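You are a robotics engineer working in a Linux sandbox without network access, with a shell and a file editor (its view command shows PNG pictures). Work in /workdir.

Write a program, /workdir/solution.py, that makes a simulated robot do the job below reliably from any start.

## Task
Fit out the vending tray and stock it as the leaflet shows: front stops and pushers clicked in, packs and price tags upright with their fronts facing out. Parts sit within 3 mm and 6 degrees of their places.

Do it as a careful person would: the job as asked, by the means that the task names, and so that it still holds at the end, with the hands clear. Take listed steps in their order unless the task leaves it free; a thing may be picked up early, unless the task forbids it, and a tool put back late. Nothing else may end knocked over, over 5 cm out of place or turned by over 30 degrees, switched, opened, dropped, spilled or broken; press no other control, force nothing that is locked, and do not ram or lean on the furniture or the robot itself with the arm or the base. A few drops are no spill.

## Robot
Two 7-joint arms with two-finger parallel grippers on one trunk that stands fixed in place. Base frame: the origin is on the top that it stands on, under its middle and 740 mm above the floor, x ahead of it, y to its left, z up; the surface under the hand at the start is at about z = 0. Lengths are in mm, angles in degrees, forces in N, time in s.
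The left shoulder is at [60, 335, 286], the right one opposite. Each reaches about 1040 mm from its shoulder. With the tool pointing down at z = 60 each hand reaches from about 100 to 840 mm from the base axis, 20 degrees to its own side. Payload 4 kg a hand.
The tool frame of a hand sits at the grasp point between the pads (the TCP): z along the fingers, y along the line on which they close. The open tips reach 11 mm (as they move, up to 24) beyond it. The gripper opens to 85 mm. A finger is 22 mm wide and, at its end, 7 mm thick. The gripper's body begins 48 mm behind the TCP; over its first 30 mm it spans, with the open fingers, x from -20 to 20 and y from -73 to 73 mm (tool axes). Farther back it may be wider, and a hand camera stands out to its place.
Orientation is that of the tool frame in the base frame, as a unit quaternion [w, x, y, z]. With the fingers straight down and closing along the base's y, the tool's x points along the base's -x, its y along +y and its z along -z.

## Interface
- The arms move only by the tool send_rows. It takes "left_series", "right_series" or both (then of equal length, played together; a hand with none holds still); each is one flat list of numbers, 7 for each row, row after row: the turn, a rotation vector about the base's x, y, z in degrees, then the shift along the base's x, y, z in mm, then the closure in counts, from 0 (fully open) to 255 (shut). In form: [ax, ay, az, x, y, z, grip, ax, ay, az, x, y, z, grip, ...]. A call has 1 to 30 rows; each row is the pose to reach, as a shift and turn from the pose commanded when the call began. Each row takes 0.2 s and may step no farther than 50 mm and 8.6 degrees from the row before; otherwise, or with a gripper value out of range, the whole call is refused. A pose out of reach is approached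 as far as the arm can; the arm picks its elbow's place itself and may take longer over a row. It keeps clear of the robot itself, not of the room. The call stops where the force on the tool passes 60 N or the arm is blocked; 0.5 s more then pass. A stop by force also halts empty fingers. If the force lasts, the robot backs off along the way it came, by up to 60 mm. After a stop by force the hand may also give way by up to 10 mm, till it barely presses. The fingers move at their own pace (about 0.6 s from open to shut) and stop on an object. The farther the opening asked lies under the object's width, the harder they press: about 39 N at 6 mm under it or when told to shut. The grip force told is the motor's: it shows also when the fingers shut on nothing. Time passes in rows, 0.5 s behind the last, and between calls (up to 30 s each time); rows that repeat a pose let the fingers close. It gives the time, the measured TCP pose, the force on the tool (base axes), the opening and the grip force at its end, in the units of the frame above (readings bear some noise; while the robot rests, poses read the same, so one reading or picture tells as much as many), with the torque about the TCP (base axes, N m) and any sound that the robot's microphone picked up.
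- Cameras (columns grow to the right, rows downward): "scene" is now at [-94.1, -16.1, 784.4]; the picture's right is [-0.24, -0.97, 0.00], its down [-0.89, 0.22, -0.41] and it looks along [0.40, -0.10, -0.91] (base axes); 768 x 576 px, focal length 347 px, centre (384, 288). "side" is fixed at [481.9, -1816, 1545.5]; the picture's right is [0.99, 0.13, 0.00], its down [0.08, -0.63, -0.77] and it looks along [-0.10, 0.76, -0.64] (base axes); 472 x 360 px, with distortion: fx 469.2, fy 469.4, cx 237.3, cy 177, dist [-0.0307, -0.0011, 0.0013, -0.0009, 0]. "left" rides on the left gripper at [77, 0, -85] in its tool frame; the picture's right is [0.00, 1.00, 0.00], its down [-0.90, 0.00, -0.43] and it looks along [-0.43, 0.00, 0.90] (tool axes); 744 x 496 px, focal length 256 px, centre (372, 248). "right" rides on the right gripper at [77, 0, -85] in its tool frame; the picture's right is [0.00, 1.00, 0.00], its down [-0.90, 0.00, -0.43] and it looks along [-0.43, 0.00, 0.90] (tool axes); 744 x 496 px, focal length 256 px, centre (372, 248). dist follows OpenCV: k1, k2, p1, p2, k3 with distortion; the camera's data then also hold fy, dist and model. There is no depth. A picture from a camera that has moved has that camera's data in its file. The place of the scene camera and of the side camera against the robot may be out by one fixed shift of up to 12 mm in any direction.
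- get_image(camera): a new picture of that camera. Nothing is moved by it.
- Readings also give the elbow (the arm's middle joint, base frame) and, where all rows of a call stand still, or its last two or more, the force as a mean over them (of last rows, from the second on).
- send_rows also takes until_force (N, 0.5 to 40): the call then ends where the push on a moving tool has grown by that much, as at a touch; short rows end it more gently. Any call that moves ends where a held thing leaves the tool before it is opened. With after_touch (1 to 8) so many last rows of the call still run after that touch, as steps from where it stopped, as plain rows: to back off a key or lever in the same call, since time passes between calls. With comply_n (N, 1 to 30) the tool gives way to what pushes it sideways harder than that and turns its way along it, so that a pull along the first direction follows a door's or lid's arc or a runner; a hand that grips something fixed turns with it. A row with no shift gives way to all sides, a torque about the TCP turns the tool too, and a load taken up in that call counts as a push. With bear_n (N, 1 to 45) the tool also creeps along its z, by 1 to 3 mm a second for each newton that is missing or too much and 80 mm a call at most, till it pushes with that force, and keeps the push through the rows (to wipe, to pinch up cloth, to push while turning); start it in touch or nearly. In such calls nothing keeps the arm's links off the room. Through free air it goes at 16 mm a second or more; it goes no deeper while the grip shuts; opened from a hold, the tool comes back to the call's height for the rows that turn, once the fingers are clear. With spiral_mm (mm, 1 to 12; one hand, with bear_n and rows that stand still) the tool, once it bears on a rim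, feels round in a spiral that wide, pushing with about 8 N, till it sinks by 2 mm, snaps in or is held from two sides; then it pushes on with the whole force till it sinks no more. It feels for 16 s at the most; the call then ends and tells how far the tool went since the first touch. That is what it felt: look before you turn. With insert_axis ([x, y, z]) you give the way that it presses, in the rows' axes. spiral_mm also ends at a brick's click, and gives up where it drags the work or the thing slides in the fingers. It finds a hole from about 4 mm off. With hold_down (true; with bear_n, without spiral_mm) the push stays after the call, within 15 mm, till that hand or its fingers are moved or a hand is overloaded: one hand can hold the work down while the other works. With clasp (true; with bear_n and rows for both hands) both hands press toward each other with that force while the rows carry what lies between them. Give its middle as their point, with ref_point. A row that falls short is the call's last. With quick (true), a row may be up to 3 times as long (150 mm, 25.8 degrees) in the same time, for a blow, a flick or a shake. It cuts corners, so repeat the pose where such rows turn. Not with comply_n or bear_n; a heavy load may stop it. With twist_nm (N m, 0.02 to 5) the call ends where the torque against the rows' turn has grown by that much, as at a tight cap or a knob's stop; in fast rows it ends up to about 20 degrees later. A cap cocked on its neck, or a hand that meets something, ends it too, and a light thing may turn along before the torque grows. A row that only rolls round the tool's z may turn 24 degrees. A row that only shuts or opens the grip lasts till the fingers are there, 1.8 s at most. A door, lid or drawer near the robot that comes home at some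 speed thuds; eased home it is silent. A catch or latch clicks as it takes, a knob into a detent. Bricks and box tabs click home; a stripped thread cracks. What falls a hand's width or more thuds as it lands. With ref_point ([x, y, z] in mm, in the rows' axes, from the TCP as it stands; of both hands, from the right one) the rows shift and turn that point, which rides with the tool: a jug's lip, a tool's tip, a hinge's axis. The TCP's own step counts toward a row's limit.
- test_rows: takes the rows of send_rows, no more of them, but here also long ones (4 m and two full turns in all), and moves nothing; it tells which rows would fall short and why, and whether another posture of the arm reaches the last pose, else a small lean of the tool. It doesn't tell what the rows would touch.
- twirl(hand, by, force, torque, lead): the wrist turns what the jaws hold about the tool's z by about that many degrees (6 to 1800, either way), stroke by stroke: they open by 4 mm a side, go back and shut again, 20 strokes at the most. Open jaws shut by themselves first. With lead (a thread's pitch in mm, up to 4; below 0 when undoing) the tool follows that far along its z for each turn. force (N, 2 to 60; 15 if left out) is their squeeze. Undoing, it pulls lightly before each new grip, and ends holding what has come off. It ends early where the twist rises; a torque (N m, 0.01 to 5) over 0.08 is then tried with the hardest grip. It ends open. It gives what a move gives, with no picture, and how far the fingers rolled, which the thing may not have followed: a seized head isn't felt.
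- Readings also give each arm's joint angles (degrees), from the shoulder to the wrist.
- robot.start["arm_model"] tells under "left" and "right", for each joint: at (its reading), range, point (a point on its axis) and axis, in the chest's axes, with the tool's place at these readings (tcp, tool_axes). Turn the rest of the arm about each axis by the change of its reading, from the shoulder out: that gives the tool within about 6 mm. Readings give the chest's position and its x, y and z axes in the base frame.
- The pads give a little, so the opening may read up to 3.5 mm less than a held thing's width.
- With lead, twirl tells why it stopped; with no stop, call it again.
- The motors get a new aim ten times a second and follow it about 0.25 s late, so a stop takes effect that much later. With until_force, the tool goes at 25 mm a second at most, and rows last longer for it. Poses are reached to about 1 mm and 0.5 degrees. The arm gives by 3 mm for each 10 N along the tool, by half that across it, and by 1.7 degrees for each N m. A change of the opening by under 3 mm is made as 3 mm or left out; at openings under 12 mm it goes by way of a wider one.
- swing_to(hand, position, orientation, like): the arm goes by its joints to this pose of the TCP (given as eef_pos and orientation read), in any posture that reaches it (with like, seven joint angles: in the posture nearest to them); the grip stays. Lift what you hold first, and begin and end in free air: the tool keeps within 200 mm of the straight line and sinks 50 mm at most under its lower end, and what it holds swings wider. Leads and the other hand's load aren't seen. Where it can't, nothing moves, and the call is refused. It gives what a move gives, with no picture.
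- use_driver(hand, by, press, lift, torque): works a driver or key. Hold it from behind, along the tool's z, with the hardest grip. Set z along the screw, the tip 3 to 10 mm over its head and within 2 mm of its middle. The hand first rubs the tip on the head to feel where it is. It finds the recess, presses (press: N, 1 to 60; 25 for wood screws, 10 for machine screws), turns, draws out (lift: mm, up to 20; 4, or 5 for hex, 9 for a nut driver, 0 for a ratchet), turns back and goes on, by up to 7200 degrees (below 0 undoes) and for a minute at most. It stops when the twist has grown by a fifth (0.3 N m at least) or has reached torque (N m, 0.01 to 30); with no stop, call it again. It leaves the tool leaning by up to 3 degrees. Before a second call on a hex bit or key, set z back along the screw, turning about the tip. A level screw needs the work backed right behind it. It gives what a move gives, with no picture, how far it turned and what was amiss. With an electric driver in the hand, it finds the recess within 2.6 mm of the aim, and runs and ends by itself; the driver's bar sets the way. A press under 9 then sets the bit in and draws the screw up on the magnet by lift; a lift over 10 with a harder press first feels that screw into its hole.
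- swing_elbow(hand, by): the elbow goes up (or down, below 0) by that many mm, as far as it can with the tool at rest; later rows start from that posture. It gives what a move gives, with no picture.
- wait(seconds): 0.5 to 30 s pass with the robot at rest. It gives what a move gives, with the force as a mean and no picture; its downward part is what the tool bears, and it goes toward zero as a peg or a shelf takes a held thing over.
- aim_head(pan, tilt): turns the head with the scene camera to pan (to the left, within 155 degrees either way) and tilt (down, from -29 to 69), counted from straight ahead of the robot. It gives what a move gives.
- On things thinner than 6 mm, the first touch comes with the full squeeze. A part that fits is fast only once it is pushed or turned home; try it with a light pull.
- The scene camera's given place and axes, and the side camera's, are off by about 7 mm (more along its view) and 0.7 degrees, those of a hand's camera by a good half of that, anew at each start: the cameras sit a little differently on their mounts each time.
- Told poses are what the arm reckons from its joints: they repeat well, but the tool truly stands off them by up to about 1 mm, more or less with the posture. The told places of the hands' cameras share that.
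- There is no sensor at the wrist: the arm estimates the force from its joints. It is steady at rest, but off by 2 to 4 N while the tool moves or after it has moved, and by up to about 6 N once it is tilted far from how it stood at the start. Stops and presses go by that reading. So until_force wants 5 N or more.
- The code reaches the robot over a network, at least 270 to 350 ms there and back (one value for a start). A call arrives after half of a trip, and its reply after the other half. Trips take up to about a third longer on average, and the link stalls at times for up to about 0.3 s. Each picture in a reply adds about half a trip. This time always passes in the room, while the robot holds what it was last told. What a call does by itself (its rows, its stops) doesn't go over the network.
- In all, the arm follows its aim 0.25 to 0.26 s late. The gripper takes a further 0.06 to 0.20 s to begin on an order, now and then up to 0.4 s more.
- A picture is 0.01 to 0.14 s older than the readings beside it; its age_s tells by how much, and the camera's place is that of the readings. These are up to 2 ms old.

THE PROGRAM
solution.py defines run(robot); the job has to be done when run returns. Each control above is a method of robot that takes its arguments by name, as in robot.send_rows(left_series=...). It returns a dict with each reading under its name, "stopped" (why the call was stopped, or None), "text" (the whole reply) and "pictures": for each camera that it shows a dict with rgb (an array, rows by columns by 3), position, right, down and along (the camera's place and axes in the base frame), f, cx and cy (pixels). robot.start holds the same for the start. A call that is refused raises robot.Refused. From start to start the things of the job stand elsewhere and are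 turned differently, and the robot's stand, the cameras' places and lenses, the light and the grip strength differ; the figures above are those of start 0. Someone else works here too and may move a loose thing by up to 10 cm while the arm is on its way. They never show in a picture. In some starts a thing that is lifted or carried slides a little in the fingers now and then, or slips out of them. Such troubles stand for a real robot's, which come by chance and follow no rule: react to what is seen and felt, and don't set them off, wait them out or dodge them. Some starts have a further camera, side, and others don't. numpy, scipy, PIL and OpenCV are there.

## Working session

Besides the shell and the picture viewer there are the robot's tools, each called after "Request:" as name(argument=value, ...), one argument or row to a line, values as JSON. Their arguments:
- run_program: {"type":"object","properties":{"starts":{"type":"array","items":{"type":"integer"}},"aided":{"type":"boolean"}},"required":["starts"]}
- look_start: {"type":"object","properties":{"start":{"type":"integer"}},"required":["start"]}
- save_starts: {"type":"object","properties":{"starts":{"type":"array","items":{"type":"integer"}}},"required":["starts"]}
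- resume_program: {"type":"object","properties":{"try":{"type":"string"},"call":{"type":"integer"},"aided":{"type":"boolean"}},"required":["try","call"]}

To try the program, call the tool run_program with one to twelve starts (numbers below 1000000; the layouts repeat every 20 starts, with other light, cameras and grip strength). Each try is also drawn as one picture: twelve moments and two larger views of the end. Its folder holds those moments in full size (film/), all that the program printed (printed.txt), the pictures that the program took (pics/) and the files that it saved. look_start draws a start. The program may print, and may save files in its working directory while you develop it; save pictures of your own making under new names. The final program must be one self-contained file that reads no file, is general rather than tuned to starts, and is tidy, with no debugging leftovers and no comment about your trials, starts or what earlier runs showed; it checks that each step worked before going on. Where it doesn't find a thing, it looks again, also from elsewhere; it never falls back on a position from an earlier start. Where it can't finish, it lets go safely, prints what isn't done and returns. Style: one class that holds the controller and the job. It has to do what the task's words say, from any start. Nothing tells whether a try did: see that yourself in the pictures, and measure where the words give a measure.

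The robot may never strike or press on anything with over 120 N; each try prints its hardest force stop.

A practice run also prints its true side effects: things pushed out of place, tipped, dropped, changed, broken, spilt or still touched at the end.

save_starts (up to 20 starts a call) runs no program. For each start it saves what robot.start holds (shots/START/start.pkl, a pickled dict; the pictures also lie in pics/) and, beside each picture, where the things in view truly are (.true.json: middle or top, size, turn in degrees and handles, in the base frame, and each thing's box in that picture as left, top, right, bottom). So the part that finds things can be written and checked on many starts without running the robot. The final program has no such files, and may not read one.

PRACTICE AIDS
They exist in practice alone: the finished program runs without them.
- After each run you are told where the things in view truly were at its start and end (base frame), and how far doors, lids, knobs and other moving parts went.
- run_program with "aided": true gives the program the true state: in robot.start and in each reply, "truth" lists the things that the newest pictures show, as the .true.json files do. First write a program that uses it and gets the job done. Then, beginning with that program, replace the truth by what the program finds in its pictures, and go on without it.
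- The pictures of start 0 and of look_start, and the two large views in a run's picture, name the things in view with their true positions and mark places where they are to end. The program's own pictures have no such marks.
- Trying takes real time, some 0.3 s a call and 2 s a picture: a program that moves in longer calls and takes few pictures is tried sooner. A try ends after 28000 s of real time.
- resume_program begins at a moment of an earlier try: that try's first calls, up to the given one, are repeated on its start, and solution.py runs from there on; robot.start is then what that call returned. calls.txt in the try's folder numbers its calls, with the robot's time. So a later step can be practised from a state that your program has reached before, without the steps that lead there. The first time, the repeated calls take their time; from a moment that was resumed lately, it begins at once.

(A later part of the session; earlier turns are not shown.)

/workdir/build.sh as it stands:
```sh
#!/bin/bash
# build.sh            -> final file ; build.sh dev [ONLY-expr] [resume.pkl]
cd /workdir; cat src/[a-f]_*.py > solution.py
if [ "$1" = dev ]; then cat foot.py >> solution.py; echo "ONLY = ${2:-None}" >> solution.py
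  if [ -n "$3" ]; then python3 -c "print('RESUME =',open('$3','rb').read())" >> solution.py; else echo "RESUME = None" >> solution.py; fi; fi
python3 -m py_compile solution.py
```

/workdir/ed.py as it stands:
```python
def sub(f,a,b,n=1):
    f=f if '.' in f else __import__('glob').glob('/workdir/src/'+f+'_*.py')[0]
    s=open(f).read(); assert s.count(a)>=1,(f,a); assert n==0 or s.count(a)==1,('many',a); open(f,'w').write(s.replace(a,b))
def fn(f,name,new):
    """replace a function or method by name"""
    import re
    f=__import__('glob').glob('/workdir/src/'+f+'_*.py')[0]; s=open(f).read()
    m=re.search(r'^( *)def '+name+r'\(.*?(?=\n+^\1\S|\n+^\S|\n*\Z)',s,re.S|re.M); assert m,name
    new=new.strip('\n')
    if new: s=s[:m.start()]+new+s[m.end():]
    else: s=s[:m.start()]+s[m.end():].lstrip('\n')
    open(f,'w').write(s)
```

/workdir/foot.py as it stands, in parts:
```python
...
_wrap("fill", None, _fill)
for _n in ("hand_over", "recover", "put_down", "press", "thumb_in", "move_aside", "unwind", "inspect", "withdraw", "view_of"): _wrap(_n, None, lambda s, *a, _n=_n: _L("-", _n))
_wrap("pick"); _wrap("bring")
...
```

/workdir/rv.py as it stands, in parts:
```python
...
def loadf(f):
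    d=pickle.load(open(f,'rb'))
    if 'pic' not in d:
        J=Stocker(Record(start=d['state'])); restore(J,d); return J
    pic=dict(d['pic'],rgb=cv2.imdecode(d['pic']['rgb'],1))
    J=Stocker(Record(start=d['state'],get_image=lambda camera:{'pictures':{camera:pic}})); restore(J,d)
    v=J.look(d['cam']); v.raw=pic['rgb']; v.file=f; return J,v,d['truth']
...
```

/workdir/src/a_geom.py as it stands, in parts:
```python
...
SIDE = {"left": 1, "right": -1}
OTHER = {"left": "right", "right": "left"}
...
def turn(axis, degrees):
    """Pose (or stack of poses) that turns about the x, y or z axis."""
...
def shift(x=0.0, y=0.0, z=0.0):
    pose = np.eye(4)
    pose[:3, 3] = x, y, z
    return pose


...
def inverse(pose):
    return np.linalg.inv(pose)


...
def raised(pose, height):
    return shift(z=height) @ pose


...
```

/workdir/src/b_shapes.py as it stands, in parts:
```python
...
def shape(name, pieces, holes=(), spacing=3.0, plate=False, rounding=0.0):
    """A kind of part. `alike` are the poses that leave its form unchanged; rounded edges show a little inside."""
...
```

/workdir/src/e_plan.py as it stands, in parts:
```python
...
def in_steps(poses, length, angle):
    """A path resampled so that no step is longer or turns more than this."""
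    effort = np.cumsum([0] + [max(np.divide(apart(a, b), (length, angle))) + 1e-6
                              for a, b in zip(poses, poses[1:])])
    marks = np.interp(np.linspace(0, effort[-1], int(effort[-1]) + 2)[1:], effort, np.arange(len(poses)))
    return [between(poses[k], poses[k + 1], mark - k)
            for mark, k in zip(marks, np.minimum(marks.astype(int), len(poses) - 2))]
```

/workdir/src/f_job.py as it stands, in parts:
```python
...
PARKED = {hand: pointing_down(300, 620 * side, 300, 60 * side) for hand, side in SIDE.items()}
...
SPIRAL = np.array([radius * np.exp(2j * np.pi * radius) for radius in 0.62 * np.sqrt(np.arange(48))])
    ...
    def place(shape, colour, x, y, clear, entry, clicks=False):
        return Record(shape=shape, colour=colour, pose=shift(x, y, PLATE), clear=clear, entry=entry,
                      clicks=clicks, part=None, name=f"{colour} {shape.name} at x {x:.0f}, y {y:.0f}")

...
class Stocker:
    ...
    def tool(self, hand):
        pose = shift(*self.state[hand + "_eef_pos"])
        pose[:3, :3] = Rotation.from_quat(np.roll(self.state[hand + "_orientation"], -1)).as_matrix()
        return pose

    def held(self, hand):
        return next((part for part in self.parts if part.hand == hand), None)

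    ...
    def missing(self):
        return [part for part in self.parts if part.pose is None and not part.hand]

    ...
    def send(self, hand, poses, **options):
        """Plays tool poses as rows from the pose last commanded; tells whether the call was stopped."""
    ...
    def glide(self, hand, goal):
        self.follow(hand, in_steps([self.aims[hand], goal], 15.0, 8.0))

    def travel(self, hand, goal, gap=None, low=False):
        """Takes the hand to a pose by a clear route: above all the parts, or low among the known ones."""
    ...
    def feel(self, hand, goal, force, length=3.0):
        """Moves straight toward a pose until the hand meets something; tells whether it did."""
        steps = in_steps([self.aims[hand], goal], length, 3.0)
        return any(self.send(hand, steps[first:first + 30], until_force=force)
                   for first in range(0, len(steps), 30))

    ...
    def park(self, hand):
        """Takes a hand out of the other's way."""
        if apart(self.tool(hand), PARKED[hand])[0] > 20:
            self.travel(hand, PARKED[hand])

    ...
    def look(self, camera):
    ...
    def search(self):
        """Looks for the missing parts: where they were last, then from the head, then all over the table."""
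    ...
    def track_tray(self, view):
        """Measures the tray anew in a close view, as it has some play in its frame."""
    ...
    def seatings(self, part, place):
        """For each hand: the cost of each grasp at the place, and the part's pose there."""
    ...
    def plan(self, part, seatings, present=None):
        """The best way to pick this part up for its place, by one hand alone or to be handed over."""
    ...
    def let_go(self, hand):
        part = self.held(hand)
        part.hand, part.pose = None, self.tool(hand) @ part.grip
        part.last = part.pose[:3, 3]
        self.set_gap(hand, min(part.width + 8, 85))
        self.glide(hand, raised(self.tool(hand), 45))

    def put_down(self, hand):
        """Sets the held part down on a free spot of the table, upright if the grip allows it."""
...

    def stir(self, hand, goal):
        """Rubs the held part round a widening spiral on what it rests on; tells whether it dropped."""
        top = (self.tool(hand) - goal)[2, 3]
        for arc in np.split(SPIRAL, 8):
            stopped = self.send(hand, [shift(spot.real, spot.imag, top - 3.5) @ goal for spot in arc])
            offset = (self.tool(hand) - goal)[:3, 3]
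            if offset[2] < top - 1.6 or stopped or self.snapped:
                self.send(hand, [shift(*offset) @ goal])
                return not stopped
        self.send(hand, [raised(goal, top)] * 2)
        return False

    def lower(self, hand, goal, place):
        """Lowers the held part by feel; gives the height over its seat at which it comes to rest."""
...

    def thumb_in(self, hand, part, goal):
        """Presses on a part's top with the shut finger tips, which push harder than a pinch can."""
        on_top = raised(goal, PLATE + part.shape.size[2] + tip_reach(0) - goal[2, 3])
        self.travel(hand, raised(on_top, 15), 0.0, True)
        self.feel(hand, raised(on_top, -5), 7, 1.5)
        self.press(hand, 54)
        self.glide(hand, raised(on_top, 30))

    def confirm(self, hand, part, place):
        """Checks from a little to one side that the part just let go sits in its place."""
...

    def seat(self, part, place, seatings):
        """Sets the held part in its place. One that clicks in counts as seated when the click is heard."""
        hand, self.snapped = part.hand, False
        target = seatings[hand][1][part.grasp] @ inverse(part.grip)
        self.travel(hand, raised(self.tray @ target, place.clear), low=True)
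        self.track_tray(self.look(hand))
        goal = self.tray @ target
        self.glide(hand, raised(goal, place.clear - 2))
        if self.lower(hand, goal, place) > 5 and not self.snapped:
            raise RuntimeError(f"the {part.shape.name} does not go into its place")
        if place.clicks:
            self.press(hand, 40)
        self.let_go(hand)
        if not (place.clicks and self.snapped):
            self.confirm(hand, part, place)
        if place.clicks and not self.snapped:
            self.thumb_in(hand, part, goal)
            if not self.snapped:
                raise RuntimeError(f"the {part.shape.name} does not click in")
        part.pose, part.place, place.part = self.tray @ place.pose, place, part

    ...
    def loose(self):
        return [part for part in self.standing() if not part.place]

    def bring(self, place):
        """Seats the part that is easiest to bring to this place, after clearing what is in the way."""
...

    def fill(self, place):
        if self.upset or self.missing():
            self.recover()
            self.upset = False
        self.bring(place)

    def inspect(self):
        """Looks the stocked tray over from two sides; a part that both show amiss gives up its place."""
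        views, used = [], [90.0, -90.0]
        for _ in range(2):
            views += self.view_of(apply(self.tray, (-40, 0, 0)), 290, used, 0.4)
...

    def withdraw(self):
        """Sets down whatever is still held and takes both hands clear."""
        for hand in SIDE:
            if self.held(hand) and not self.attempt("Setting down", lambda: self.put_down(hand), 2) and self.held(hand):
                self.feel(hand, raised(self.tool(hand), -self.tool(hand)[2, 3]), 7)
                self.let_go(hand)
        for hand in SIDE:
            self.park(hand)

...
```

```bash
cd /workdir && export OMP_NUM_THREADS=1; python3 - <<'E'
from ed import *
fn('f','stir','''
    def stir(self, hand, goal):
        """Rubs the held part round a widening spiral on what it rests on; tells whether it dropped."""
        start = (self.tool(hand) - goal)[:3, 3]
        for arc in np.split(SPIRAL, 8):
            stopped = self.send(hand, [shift(*start + (spot.real, spot.imag, -3.5)) @ goal for spot in arc])
            here = (self.tool(hand) - goal)[:3, 3]
            if here[2] < start[2] - 1.6 or stopped or self.snapped:
                self.send(hand, [shift(*here) @ goal])
                return not stopped
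        self.send(hand, [shift(*start) @ goal] * 2)
        return False
''')
fn('f','press','''
    def press(self, hand, part, place, most):
        """Pushes down, harder step by step, until the part is heard to snap in or the hand slides."""
        start, rest, force = self.tool(hand), self.state[hand + "_wrist_force"][2], 0.0
        for wanted in range(12, most + 1, 7):
            if self.snapped or (start - self.tool(hand))[2, 3] > 4:
                break
            aim = self.aims[hand]
            if self.send(hand, in_steps([aim, raised(aim, -0.45 * max(wanted - force, 1))], 3.0, 3.0)):
                break
            force = self.state[hand + "_wrist_force"][2] - rest
        self.send(hand, [shift(*(self.tool(hand) - self.aims[hand])[:3, 3]) @ self.aims[hand]])
        if self.snapped:
            part.place, place.part = place, part
''')
sub('f','def thumb_in(self, hand, part, goal):','def thumb_in(self, hand, part, place, goal):')
sub('f','''        self.press(hand, 54)
        self.glide(hand, raised(on_top, 30))
''','''        self.press(hand, part, place, 54)
        self.glide(hand, raised(on_top, 30))
        if not place.part:
            raise RuntimeError(f"the {part.shape.name} does not click in")
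''')
fn('f','seat','''
    def seat(self, part, place, seatings):
        """Sets the held part in its place; it is seated once it is heard to click, or seen to sit right."""
        hand, self.snapped = part.hand, False
        target = seatings[hand][1][part.grasp] @ inverse(part.grip)
        self.travel(hand, raised(self.tray @ target, place.clear), low=True)
        self.track_tray(self.look(hand))
        goal = self.tray @ target
        self.glide(hand, raised(goal, place.clear - 2))
        if self.lower(hand, goal, place) > 5 and not self.snapped:
            raise RuntimeError(f"the {part.shape.name} does not go into its place")
        if place.clicks:
            self.press(hand, part, place, 40)
        self.let_go(hand)
        if not place.part:
            self.confirm(hand, part, place)
            if place.clicks:
                self.thumb_in(hand, part, place, goal)
        part.pose, part.place, place.part = self.tray @ place.pose, place, part
''')
fn('f','recover','''
    def free_hands(self):
        """Lifts both hands clear and sets down what they hold; a part that is stuck is left where it is."""
        for hand in sorted(SIDE, key=lambda hand: bool(self.held(hand))):
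            here = self.tool(hand)
            if here[2, 3] < 140 and self.feel(hand, raised(here, 50), 14, 5.0) and self.held(hand):
                self.let_go(hand)
            if self.held(hand):
                self.park(OTHER[hand])
                self.put_down(hand)
''')
fn('f','fill','''
    def fill(self, place):
        """Fills a place; after a setback the hands are freed and the parts found again first."""
        if self.upset or self.missing():
            self.free_hands()
            self.search()
            self.upset = False
        if not place.part:
            self.bring(place)
''')
fn('f','withdraw','''
    def withdraw(self):
        self.free_hands()
        for hand in SIDE:
            self.park(hand)
''')
sub('foot.py','"hand_over", "recover", ','"hand_over", "free_hands", "search", ')
E
./build.sh dev; cat > t6.py <<'E'
from cf import *
# every resting pose in the open must have a way to its seat
J0=lambda: loadf('runs/009_start13/c0030.pkl')
import glob
f=sorted(glob.glob('runs/009_start13/c*.pkl'))
for k in (2,5,8,11,14,17):
    J=loadf(f[k]); pl=J.places[k]
    for h in SIDE:
        J.state[h+'_eef_pos']=PARKED[h][:3,3]
    parts=[p for p in J.loose() if (p.shape,p.colour)==(pl.shape,pl.colour)]; part=parts[0]
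    for p in J.loose():
        if p is not part: p.pose=None
    se=J.seatings(part,pl)
    flips=part.shape.alike if part.prints else part.shape.alike[:1]
    done=[]
    for rest in part.shape.rests:
      for flip in flips:
        up=np.round((rest@flip)[2,:3],2)
        if any(np.allclose(up,d) for d in done): continue
        done.append(up); out=[]
        for x,y,yaw in ((400,-300,0),(400,-300,100),(380,420,200),(200,210,40),(140,-360,20),(140,0,70)):
            part.pose=shift(x,y)@turn('z',yaw)@rest@flip
            p=J.plan(part,se); a=J.plan(part,{h:(0.,None) for h in SIDE})
            out.append(f"{p.hand[0]}{'H' if p.handed else ''}{p.cost:.1f}/{a.cost:.1f}")
        print(pl.shape.name,up,*out,flush=True)
E
python3 t6.py
```

```text
divider [0. 0. 1.] r0.4/0.4 r0.4/0.4 l0.4/0.3 r0.9/0.9 l1.7/1.2 r1.3/0.8
divider [0. 1. 0.] rH6.6/1.7 rH6.8/1.9 lH6.3/1.6 rH7.5/2.1 lH7.3/2.4 rH7.0/2.4
front stop [0. 0. 1.] r1.4/0.6 r1.5/0.6 l1.4/0.6 r1.8/1.0 rH9.1/2.4 l2.3/1.3
front stop [0. 1. 0.] r5.4/0.6 rH8.2/0.8 l7.3/0.7 r6.1/1.3 r7.6/2.5 r7.8/1.4
front stop [ 0. -1.  0.] rH8.0/0.6 rH8.0/0.6 lH8.1/0.7 rH8.5/1.1 rH10.9/3.6 rH8.6/1.5
front stop [-1.  0.  0.] rH7.3/1.8 rH7.5/1.9 lH7.6/1.8 rH7.7/2.3 lH9.0/2.6 rH7.8/2.3
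front stop [ 0.9  0.  -0.4] rH7.5/1.5 rH7.6/1.8 lH7.3/1.4 rH7.8/2.1 lH8.6/2.4 rH8.3/2.1
pusher [0. 0. 1.] r0.5/0.5 r0.6/0.5 l0.4/0.4 r1.0/1.0 l8.0/2.2 l1.5/1.1
pusher [1. 0. 0.] rH6.4/1.6 rH6.2/1.7 lH6.5/1.4 rH6.7/2.0 lH7.3/2.3 rH6.9/2.0
pusher [0. 1. 0.] r5.0/0.6 rH7.1/0.5 l6.8/0.4 r6.5/1.0 r7.1/2.2 r7.3/1.1
pusher [ 0. -1.  0.] rH7.6/0.5 rH7.6/0.5 lH7.5/0.3 lH7.8/0.9 rH9.3/3.3 rH7.9/1.1
pusher [-0.9  0.  -0.4] rH6.3/1.3 rH6.6/1.5 lH6.3/1.2 rH6.8/1.8 lH8.0/2.4 rH7.3/2.1
price tag [0. 0. 1.] r0.7/0.6 r0.8/0.6 l0.7/0.6 r1.1/1.0 rH12.0/2.4 l1.6/1.3
price tag [ 0.  0. -1.] rH8.4/0.6 rH8.0/0.6 lH7.9/0.6 lH8.4/1.0 rH8.7/2.4 rH8.3/1.3
price tag [1. 0. 0.] rH7.2/1.9 rH7.2/1.9 lH7.2/1.9 rH7.4/2.1 linf/inf rH8.9/2.7
price tag [-1. -0.  0.] rH7.2/1.9 rH7.2/1.9 lH7.2/1.9 rH7.4/2.1 linf/inf rH8.9/2.7
small pack [0. 0. 1.] r0.5/0.5 r0.5/0.5 l0.4/0.4 r1.0/0.9 l2.2/1.3 r1.8/0.9
small pack [ 0.  0. -1.] rH6.5/0.5 rH6.5/0.5 lH6.4/0.4 lH6.7/0.9 rH7.0/1.3 lH6.8/0.9
small pack [1. 0. 0.] rH5.3/0.5 r4.7/0.5 lH5.0/0.3 rH5.7/0.9 lH6.2/1.1 rH5.9/0.9
small pack [-1. -0.  0.] rH5.3/0.5 r5.4/0.5 lH5.4/0.3 rH5.8/0.9 lH6.2/1.1 rH5.9/0.9
small pack [0. 1. 0.] rH5.4/0.5 rH5.5/0.4 lH5.3/0.4 rH5.9/0.8 linf/1.6 lH5.6/0.9
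small pack [ 0. -1.  0.] rH5.4/0.5 rH5.5/0.4 lH5.3/0.4 rH5.9/0.8 linf/1.6 lH5.6/0.9
large pack [0. 0. 1.] r0.5/0.5 r0.5/0.5 l0.4/0.4 r1.0/0.8 l1.9/1.4 r1.4/1.0
large pack [ 0.  0. -1.] rH6.7/0.5 rH6.6/0.5 lH6.6/0.4 lH6.7/0.8 rH7.0/1.4 lH6.8/1.0
large pack [1. 0. 0.] rH5.2/0.4 r4.3/0.5 lH5.1/0.3 rH5.7/0.9 lH6.2/1.2 rH5.9/0.9
large pack [-1. -0.  0.] rH5.2/0.4 r5.4/0.5 lH5.1/0.3 rH5.7/0.9 lH6.2/1.2 rH5.9/0.9
large pack [0. 1. 0.] rH5.3/0.5 rH5.2/0.4 lH5.2/0.4 lH5.6/0.7 r10.2/1.6 lH5.5/0.9
large pack [ 0. -1.  0.] rH5.3/0.5 rH5.2/0.4 lH5.2/0.4 lH5.6/0.7 r12.4/1.6 lH5.5/0.9
```

```bash
cd /workdir && ls && wc -l src/* && cat build.sh
```

```text
__pycache__
ba.py
base.py
build.sh
cal.pkl
cf.py
dev.py
e1.py
e2.py
e3.py
e4.py
e5.py
ed.py
foot.py
gs.py
lg.sh
lst.py
mk.sh
mont.py
o1.py
o2.py
o3.py
o4.py
o5.py
pics
r5.py
runs
rv.py
shots
solution.py
src
src_ctx3
start0
sv.py
t1.py
t2.py
t3.py
t4.py
t5.py
t6.py
tray_views.pkl
v1.py
x003l.npy
x004r.npy
  129 src/a_geom.py
  255 src/b_shapes.py
  205 src/c_vision.py
  361 src/d_parts.py
  204 src/e_plan.py
  676 src/f_job.py
 1830 total
#!/bin/bash
# build.sh            -> final file ; build.sh dev [ONLY-expr] [resume.pkl]
cd /workdir; cat src/[a-f]_*.py > solution.py
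if [ "$1" = dev ]; then cat foot.py >> solution.py; echo "ONLY = ${2:-None}" >> solution.py
  if [ -n "$3" ]; then python3 -c "print('RESUME =',open('$3','rb').read())" >> solution.py; else echo "RESUME = None" >> solution.py; fi; fi
python3 -m py_compile solution.py
```

```bash
cd /workdir && cat src/f_job.py | head -350
```

```text
# ---------------------------------------------------------------- the job

HOVER, CRUISE = 55.0, 120.0
PARKED = {hand: pointing_down(300, 620 * side, 300, 60 * side) for hand, side in SIDE.items()}
HOLDER_SLOTS = [HOLDER @ shift(0, y, 4) for y in (-75, 0, 75)]
SPIRAL = np.array([radius * np.exp(2j * np.pi * radius) for radius in 0.62 * np.sqrt(np.arange(48))])


def leaflet_steps():
    """The leaflet's steps in order: for each place its part, its spot on the plate, the height that
    the part clears above and just before its seat, and whether it clicks in."""
    def place(shape, colour, x, y, clear, entry, clicks=False):
        return Record(shape=shape, colour=colour, pose=shift(x, y, PLATE), clear=clear, entry=entry,
                      clicks=clicks, part=None, name=f"{colour} {shape.name} at x {x:.0f}, y {y:.0f}")

    return ([place(DIVIDER, "white", -8.2, y, 28, 18) for y in (-100, -40, 40, 100)]
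            + [place(STOP, "blue", -71.7, y, 48, 18, True) for y in LANES.values()]
            + [place(PUSHER, "orange", 5.7, y, 48, 12, True) for y in LANES.values()]
            + [place(TAG, colour, -100.4, y, 30, 18) for colour, y in LANES.items()]
            + [place(SMALL_PACK, colour, x, LANES[colour], clear, clear - 4)
               for colour in ("purple", "teal") for x, clear in ((-21.9, 58), (-49.4, 82))]
            + [place(LARGE_PACK, "red", -35.6, 0, 82, 54)])


def new_part(shape, colour):
    prints = () if colour not in LANES else (TAG_FRONT,) if shape is TAG else (
        PACK_FRONTS[colour], PACK_BACK, PACK_SIDES)
    return Record(shape=shape, colour=colour, prints=prints, pose=None, last=None, lead=0.0,
                  hand=None, grip=None, place=None)


class Stocker:
    """Controls the two arms and works through the leaflet. A step that goes wrong raises RuntimeError."""

    def __init__(self, robot):
        self.robot, self.state = robot, robot.start
        self.aims = {hand: self.tool(hand) for hand in SIDE}
        self.gaps = {hand: 85.0 for hand in SIDE}
        self.mounts, self.shunned, self.wound = {}, [], set()
        self.snapped = self.upset = False
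        self.tray = self.bench = self.leaflet = None
        self.places = leaflet_steps()
        self.parts = sorted((new_part(place.shape, place.colour) for place in self.places),
                            key=lambda part: (not part.prints, -part.shape.size.prod()))

    # ------------------------------------------------------------ what is where

    def tool(self, hand):
        pose = shift(*self.state[hand + "_eef_pos"])
        pose[:3, :3] = Rotation.from_quat(np.roll(self.state[hand + "_orientation"], -1)).as_matrix()
        return pose

    def held(self, hand):
        return next((part for part in self.parts if part.hand == hand), None)

    def standing(self, but=None):
        """The parts that are known to be somewhere out of the hands."""
        return [part for part in self.parts if part is not but and part.pose is not None and not part.hand]

    def missing(self):
        return [part for part in self.parts if part.pose is None and not part.hand]

    def fixtures(self):
        known = [(self.tray, TRAY_BOXES), (self.bench, BENCH_BOXES), (self.leaflet, LEAFLET_BOXES)]
        return np.concatenate([NO_BOXES] + [placed(pose, boxes) for pose, boxes in known if pose is not None])

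    def load(self, hand):
        """The hand and what it holds, in the tool frame."""
        part = self.held(hand)
        return np.concatenate([gripper_boxes(self.state[hand + "_finger_gap"]),
                               placed(part.grip, part.shape.boxes) if part else NO_BOXES])

    def arm(self, hand):
        elbow, wrist = self.state[hand + "_elbow"], apply(self.tool(hand), -HAND_LENGTH * Z)
        return np.array([limb(SHOULDERS[hand], elbow, 48), limb(elbow, wrist, 45)])

    def obstacles(self, but=None, hand=None):
        """Everything that a hand must keep off; given the hand, the other arm too."""
        boxes = [[TABLE], BODY_BOXES, self.fixtures(), part_boxes(self.standing(but))]
        if hand:
            boxes += [self.arm(OTHER[hand]), placed(self.tool(OTHER[hand]), self.load(OTHER[hand]))]
        return np.concatenate(boxes)

    # ------------------------------------------------------------ moving

    def send(self, hand, poses, **options):
        """Plays tool poses as rows from the pose last commanded; tells whether the call was stopped."""
        aim = self.aims[hand]
        grip = int(np.clip(round(255 * (1 - self.gaps[hand] / 85.3)), 0, 255))
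        rows = [float(value) for pose in poses
                for value in (*turn_between(aim, pose), *(pose - aim)[:3, 3], grip)]
        self.state = self.robot.send_rows(**{hand + "_series": rows}, **options)
        self.aims[hand] = self.tool(hand) if self.state["stopped"] else poses[-1]
        self.snapped |= "snap" in self.state["text"]
        for holder, part in zip(SIDE, map(self.held, SIDE)):
            if part and (self.state[holder + "_finger_gap"] < max(part.width - 6, 0.8)
                         or self.state[holder + "_finger_force"] < 4):
                part.hand, part.pose, part.last = None, None, self.tool(holder)[:3, 3]
                raise RuntimeError(f"the {part.shape.name} left the hand")
        return bool(self.state["stopped"])

    def follow(self, hand, rows):
        """Moves through free air and checks that the hand arrives."""
        for first in range(0, len(rows), 30):
            if self.send(hand, rows[first:first + 30]):
                raise RuntimeError(f"the {hand} hand was stopped: {self.state['stopped']}")
            gap, angle = apart(self.tool(hand), self.aims[hand])
            self.aims[hand] = between(self.aims[hand], self.tool(hand), 1.0 if gap > 2 or angle > 1.5 else 0.25)
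            if gap > 8 or angle > 4:
                self.shunned.append((hand, rows[-1]))
                self.wound.add(hand)
                raise RuntimeError(f"the {hand} hand fell short of its pose")

    def glide(self, hand, goal):
        self.follow(hand, in_steps([self.aims[hand], goal], 15.0, 8.0))

    def travel(self, hand, goal, gap=None, low=False):
        """Takes the hand to a pose by a clear route: above all the parts, or low among the known ones."""
        if hand in self.wound or self.state[hand + "_joint angles"][5] < 0:
            self.unwind(hand)
        load = self.load(hand)
        if gap is not None:
            self.gaps[hand], load = gap, np.concatenate([load, gripper_boxes(gap)])
        if max(apart(self.tool(hand), goal)) < 10:
            return self.glide(hand, goal)
        rows = route(hand, self.tool(hand), goal, self.state[hand + "_joint angles"][6], load,
                     self.obstacles(hand=hand), 0 if low and not self.missing() else CRUISE)
        if not rows:
            self.shunned.append((hand, goal))
            raise RuntimeError(f"no clear way for the {hand} hand")
        self.follow(hand, rows)

    def feel(self, hand, goal, force, length=3.0):
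        """Moves straight toward a pose until the hand meets something; tells whether it did."""
        steps = in_steps([self.aims[hand], goal], length, 3.0)
        return any(self.send(hand, steps[first:first + 30], until_force=force)
                   for first in range(0, len(steps), 30))

    def set_gap(self, hand, gap):
        self.gaps[hand] = gap
        self.send(hand, [self.aims[hand]] * 2)
        return self.state[hand + "_finger_gap"]

    def park(self, hand):
        """Takes a hand out of the other's way."""
        if apart(self.tool(hand), PARKED[hand])[0] > 20:
            self.travel(hand, PARKED[hand])

    def unwind(self, hand):
        """Swings an arm whose wrist has flipped or met a joint's end back into its usual posture."""
        self.wound.discard(hand)
        here, goal = self.tool(hand), PARKED[hand]
        self.feel(hand, raised(here, max(300 - here[2, 3], 0)), 15, 6.0)
        self.aims[hand] = self.tool(hand)
        if self.tool(hand)[2, 3] > 200:
            self.state = self.robot.swing_to(
                hand=hand, position=goal[:3, 3].tolist(),
                orientation=np.roll(Rotation.from_matrix(goal[:3, :3]).as_quat(), 1).tolist(),
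                like=arm_postures(SHOULDERS[hand], SIDE[hand], goal, SWIVELS[0])[0].tolist())
            self.aims[hand] = self.tool(hand)

    # ------------------------------------------------------------ looking

    def look(self, camera):
        view = make_view(self.robot.get_image(camera=camera)["pictures"][camera])
        view.hand, view.camera = camera, view.told @ self.mounts.get(camera, np.eye(4))
        hands = {hand: placed(self.tool(hand), gripper_boxes(self.state[hand + "_finger_gap"])) for hand in SIDE}
        own = hands.pop(camera, NO_BOXES)[:-3]
        view.screens = np.concatenate([own, *hands.values(), BODY_BOXES, *map(self.arm, SIDE)])
        view.blind = box_mask(view, grown(own, 3))
        return view

    def look_from(self, hand, x, y, z, yaw):
        """A picture with the hand's camera at this place and the fingers open."""
        self.travel(hand, pointing_down(x, y, z, yaw) @ shift(-77, 0, 85), 85.0)
        return self.look(hand)

    def find_tray(self):
        """The tray's rough pose, from the head."""
        for pan, tilt in ((0, 62), (-25, 55), (25, 55), (0, 45)):
            self.state = self.robot.aim_head(pan=pan, tilt=tilt)
            view = self.look("scene")
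            score, pose = match_tray(view, (350, 0), 300, range(-30, 31, 3), 3.0)
            if score > 0.4:
                return view, fit_lines(view, STRIPES, pose, np.array([5, 5, 0.1, 0.1, 0.1, 2]), reaches=(3, 2))[0]
        raise RuntimeError("the tray is not to be seen")

    def survey(self):
        """Finds the tray, sets the cameras right by it, and finds the leaflet and all the parts."""
        for hand in SIDE:
            self.park(hand)
        scene, self.tray = self.find_tray()
        self.leaflet = find_leaflet(scene, self.tray)[1]
        x, y = self.tray[:2, 3]
        over_tray, beside = [scene], []
        for hand, side in SIDE.items():
            over_tray += [self.look_from(hand, x + dx, y + side * dy, z, side * yaw) for dx, dy, z, yaw in (
                (-40, -30, 400, 90), (50, 30, 230, 150), (-10, -50, 155, 90), (-60, 0, 230, 10))]
            beside += [self.look_from(hand, there, y + side * 230, 380, side * 90)
                       for there in (max(x - 110, 230), x + 110)]
            self.park(hand)
        sightings, yaw = [], heading(self.tray, DIVIDER)
        for view in over_tray:
            pose = match_tray(view, (x, y), 30, [yaw], 1.5)[1]
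            _, edges, count = fit_lines(view, STRIPES, pose, np.array([5, 5, 8, 1, 1, 2]), reaches=(6, 4, 2))
            sightings += [(view, edges)] * (count > 40)
        if any(sum(view.hand == hand for view, _ in sightings) < 2 for hand in SIDE):
            raise RuntimeError("the hand cameras do not show the tray")
        self.tray, self.mounts = calibrate(sightings, self.tray)
        for view in over_tray + beside:
            view.camera = view.told @ self.mounts.get(view.hand, np.eye(4))
        self.bench = fit_lines(over_tray[1], FRAME, self.tray, np.array([2, 2, 0.1, 0.1, 0.1, 2]))[0]
        self.leaflet = find_leaflet(scene, self.bench)[1]
        self.account(over_tray + beside)

    def note(self, part, found):
        """Takes over a fit; which way round a print is stays as it was unless the fit shows it better."""
        pose = found.pose
        known = part.pose is not None and difference(part.shape, pose, part.pose)[1] < 30
        if known and (not part.prints or found.lead < min(part.lead, 6)):
            pose = min((pose @ flip for flip in part.shape.alike), key=lambda way: apart(way, part.pose)[1])
        part.pose, part.lead = pose, max(found.lead, part.lead if known else 0)
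        part.last = pose[:3, 3]

    def seek(self, views, part, hints):
        """Finds a part in these views, or marks it as missing."""
        found = sought(views, part, self.standing(part), self.fixtures(), hints)
        if found.merit > LIKELY:
            self.note(part, found)
        else:
            part.pose = None

    def account(self, views):
        for part in self.missing():
            self.seek(views, part, [self.bench @ slot for slot in HOLDER_SLOTS] if part.shape is TAG else [])

    def refresh(self, view, focus=None):
        """Checks the loose parts in view against the picture; those near the focus are measured anew."""
        for part in sorted(self.standing(), key=lambda part: part is not focus):
            if part is focus:
                middle = shift(*apply(part.pose, part.shape.middle))
                self.seek([view], part, [part.pose, middle @ turn("z", 180) @ inverse(middle) @ part.pose])
            elif not part.place and best_views([view], part, part.pose):
                away = np.linalg.norm(part.pose[:2, 3] - view.camera[:2, 3])
                if away < 0.9 * view.camera[2, 3] + 40:
                    found = judge([view], part, [part.pose], self.standing(part), self.fixtures())
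                    if found.share > 0.6 and found.merit < 0.3:
                        part.pose = None
                    elif found.share > 0.8 and found.merit > SURE and view.camera[2, 3] < 260:
                        self.note(part, found)
        self.account([view])

    def view_of(self, spot, height, used, slant=0.15):
        """Looks down on a spot from a side that is not among the directions used before."""
        yaws = np.arange(-150.0, 181.0, 30.0)
        tools = np.array([pointing_down(*spot[:2], height, yaw) @ shift(slant * height - 77, 0, 85) for yaw in yaws])
        cost = tightness(hand_clearance(tools, np.full(len(yaws), 85.0), self.obstacles(), 30.0), 10, 30)
        cost += sum(2.0 * (np.abs(wrap(yaws - yaw)) < 70) for yaw in used)
        costs = {hand: cost + reach_cost(hand, tools) + self.shunning(hand, tools)
                 + np.linalg.norm(self.tool(hand)[:2, 3] - spot[:2]) / 400 for hand in SIDE}
        hand = min(costs, key=lambda hand: costs[hand].min())
        if np.isinf(costs[hand].min()):
            return []
        used.append(yaws[costs[hand].argmin()])
        self.park(OTHER[hand])
        self.travel(hand, tools[costs[hand].argmin()], 85.0)
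        return [self.look(hand)]

    def search(self):
        """Looks for the missing parts: where they were last, then from the head, then all over the table."""
        x, y = self.tray[:2, 3]
        spots = [(part.last, height) for height in (300, 330) for part in self.missing() if part.last is not None]
        spots += [None] + [(np.array([there, y + dy]), 400) for dy in (0, 260, -260, 480, -480)
                           for there in (170, x + 130)]
        views, used = [], []
        for spot in spots:
            if not self.missing():
                return
            if spot is None:
                for hand in SIDE:
                    self.park(hand)
            seen = self.view_of(*spot, used) if spot else [self.look("scene")]
            for view in seen:
                self.refresh(view)
            views += seen
            used = used[-1:]
            self.account(views)

    def read_print(self, part):
        """Looks at a printed part's faces until it is sure which one is the front."""
        facing = np.degrees(np.arctan2(part.pose[1, 0], part.pose[0, 0]))
        used = [facing + 90, facing - 90]
        for _ in range(3):
            if part.prints and part.pose is not None and part.lead < 4:
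                for view in self.view_of(part.last, 250, used, 0.45):
                    self.refresh(view, part)

    def track_tray(self, view):
        """Measures the tray anew in a close view, as it has some play in its frame."""
        held = [placed(self.tool(hand), self.load(hand)[len(gripper_boxes(0)):]) for hand in SIDE]
        boxes = np.concatenate([part_boxes(self.standing()), self.fixtures(), *held])
        pose, _, count = fit_lines(view, STRIPES, self.tray, np.array([2, 2, 0.01, 0.01, 0.01, 0.4]), boxes, (5, 3, 2))
        if count >= 12:
            self.tray = shift(*pose[:2, 3]) @ turn("z", heading(pose, DIVIDER))
            for place in self.places:
                if place.part:
                    place.part.pose = self.tray @ place.pose

    def fault(self, view, part, place):
        """What this view shows to be wrong with a part in its place, if anything."""
        seat = self.tray @ place.pose
        found = seat_fit([view], part, seat, self.standing(part), self.fixtures())
        gap, angle = difference(part.shape, found.pose, seat)
        if found.share < 0.3:
            return None
        if found.merit < 0.45:
            return "is not in its place"
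        if gap > 2.5 or angle > 4.5:
            return f"is off by {gap:.1f} mm and {angle:.1f} degrees"
        if part.prints and found.lead > 6 and apart(found.pose, seat)[1] > 90:
            return "faces the wrong way"
        return None

    # ------------------------------------------------------------ planning

    def shunning(self, hand, tools):
        """Extra cost for tool poses like those that have gone wrong."""
        cost = np.zeros(len(tools))
        for who, pose in self.shunned:
            near = np.linalg.norm((tools - pose)[:, :2, 3], axis=1) < 30
            cost += 3.0 * (who == hand) * near * (np.sum(tools[:, :3, :3] * pose[:3, :3], (1, 2)) > 2.92)
        return cost

    def costs_at(self, hand, part, pose, rise, extras):
        cost, opening = grasp_costs(hand, part, pose, self.obstacles(part), rise, extras)
        return cost + self.shunning(hand, pose @ part.shape.grasps.pose), opening

    def seatings(self, part, place):
        """For each hand: the cost of each grasp at the place, and the part's pose there."""
        ways = np.array([place.pose @ flip for flip in (part.shape.alike[:1] if part.prints else part.shape.alike)])
        found = {}
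        for hand in SIDE:
            costs = np.array([self.costs_at(hand, part, self.tray @ way, place.clear, (8,))[0] for way in ways])
            found[hand] = costs.min(0) + seating_costs(part), ways[costs.argmin(0)]
        return found

    def transfer(self, part, giver, first, width, seatings):
        """The best grasp for the other hand to take the part over with, and where."""
```

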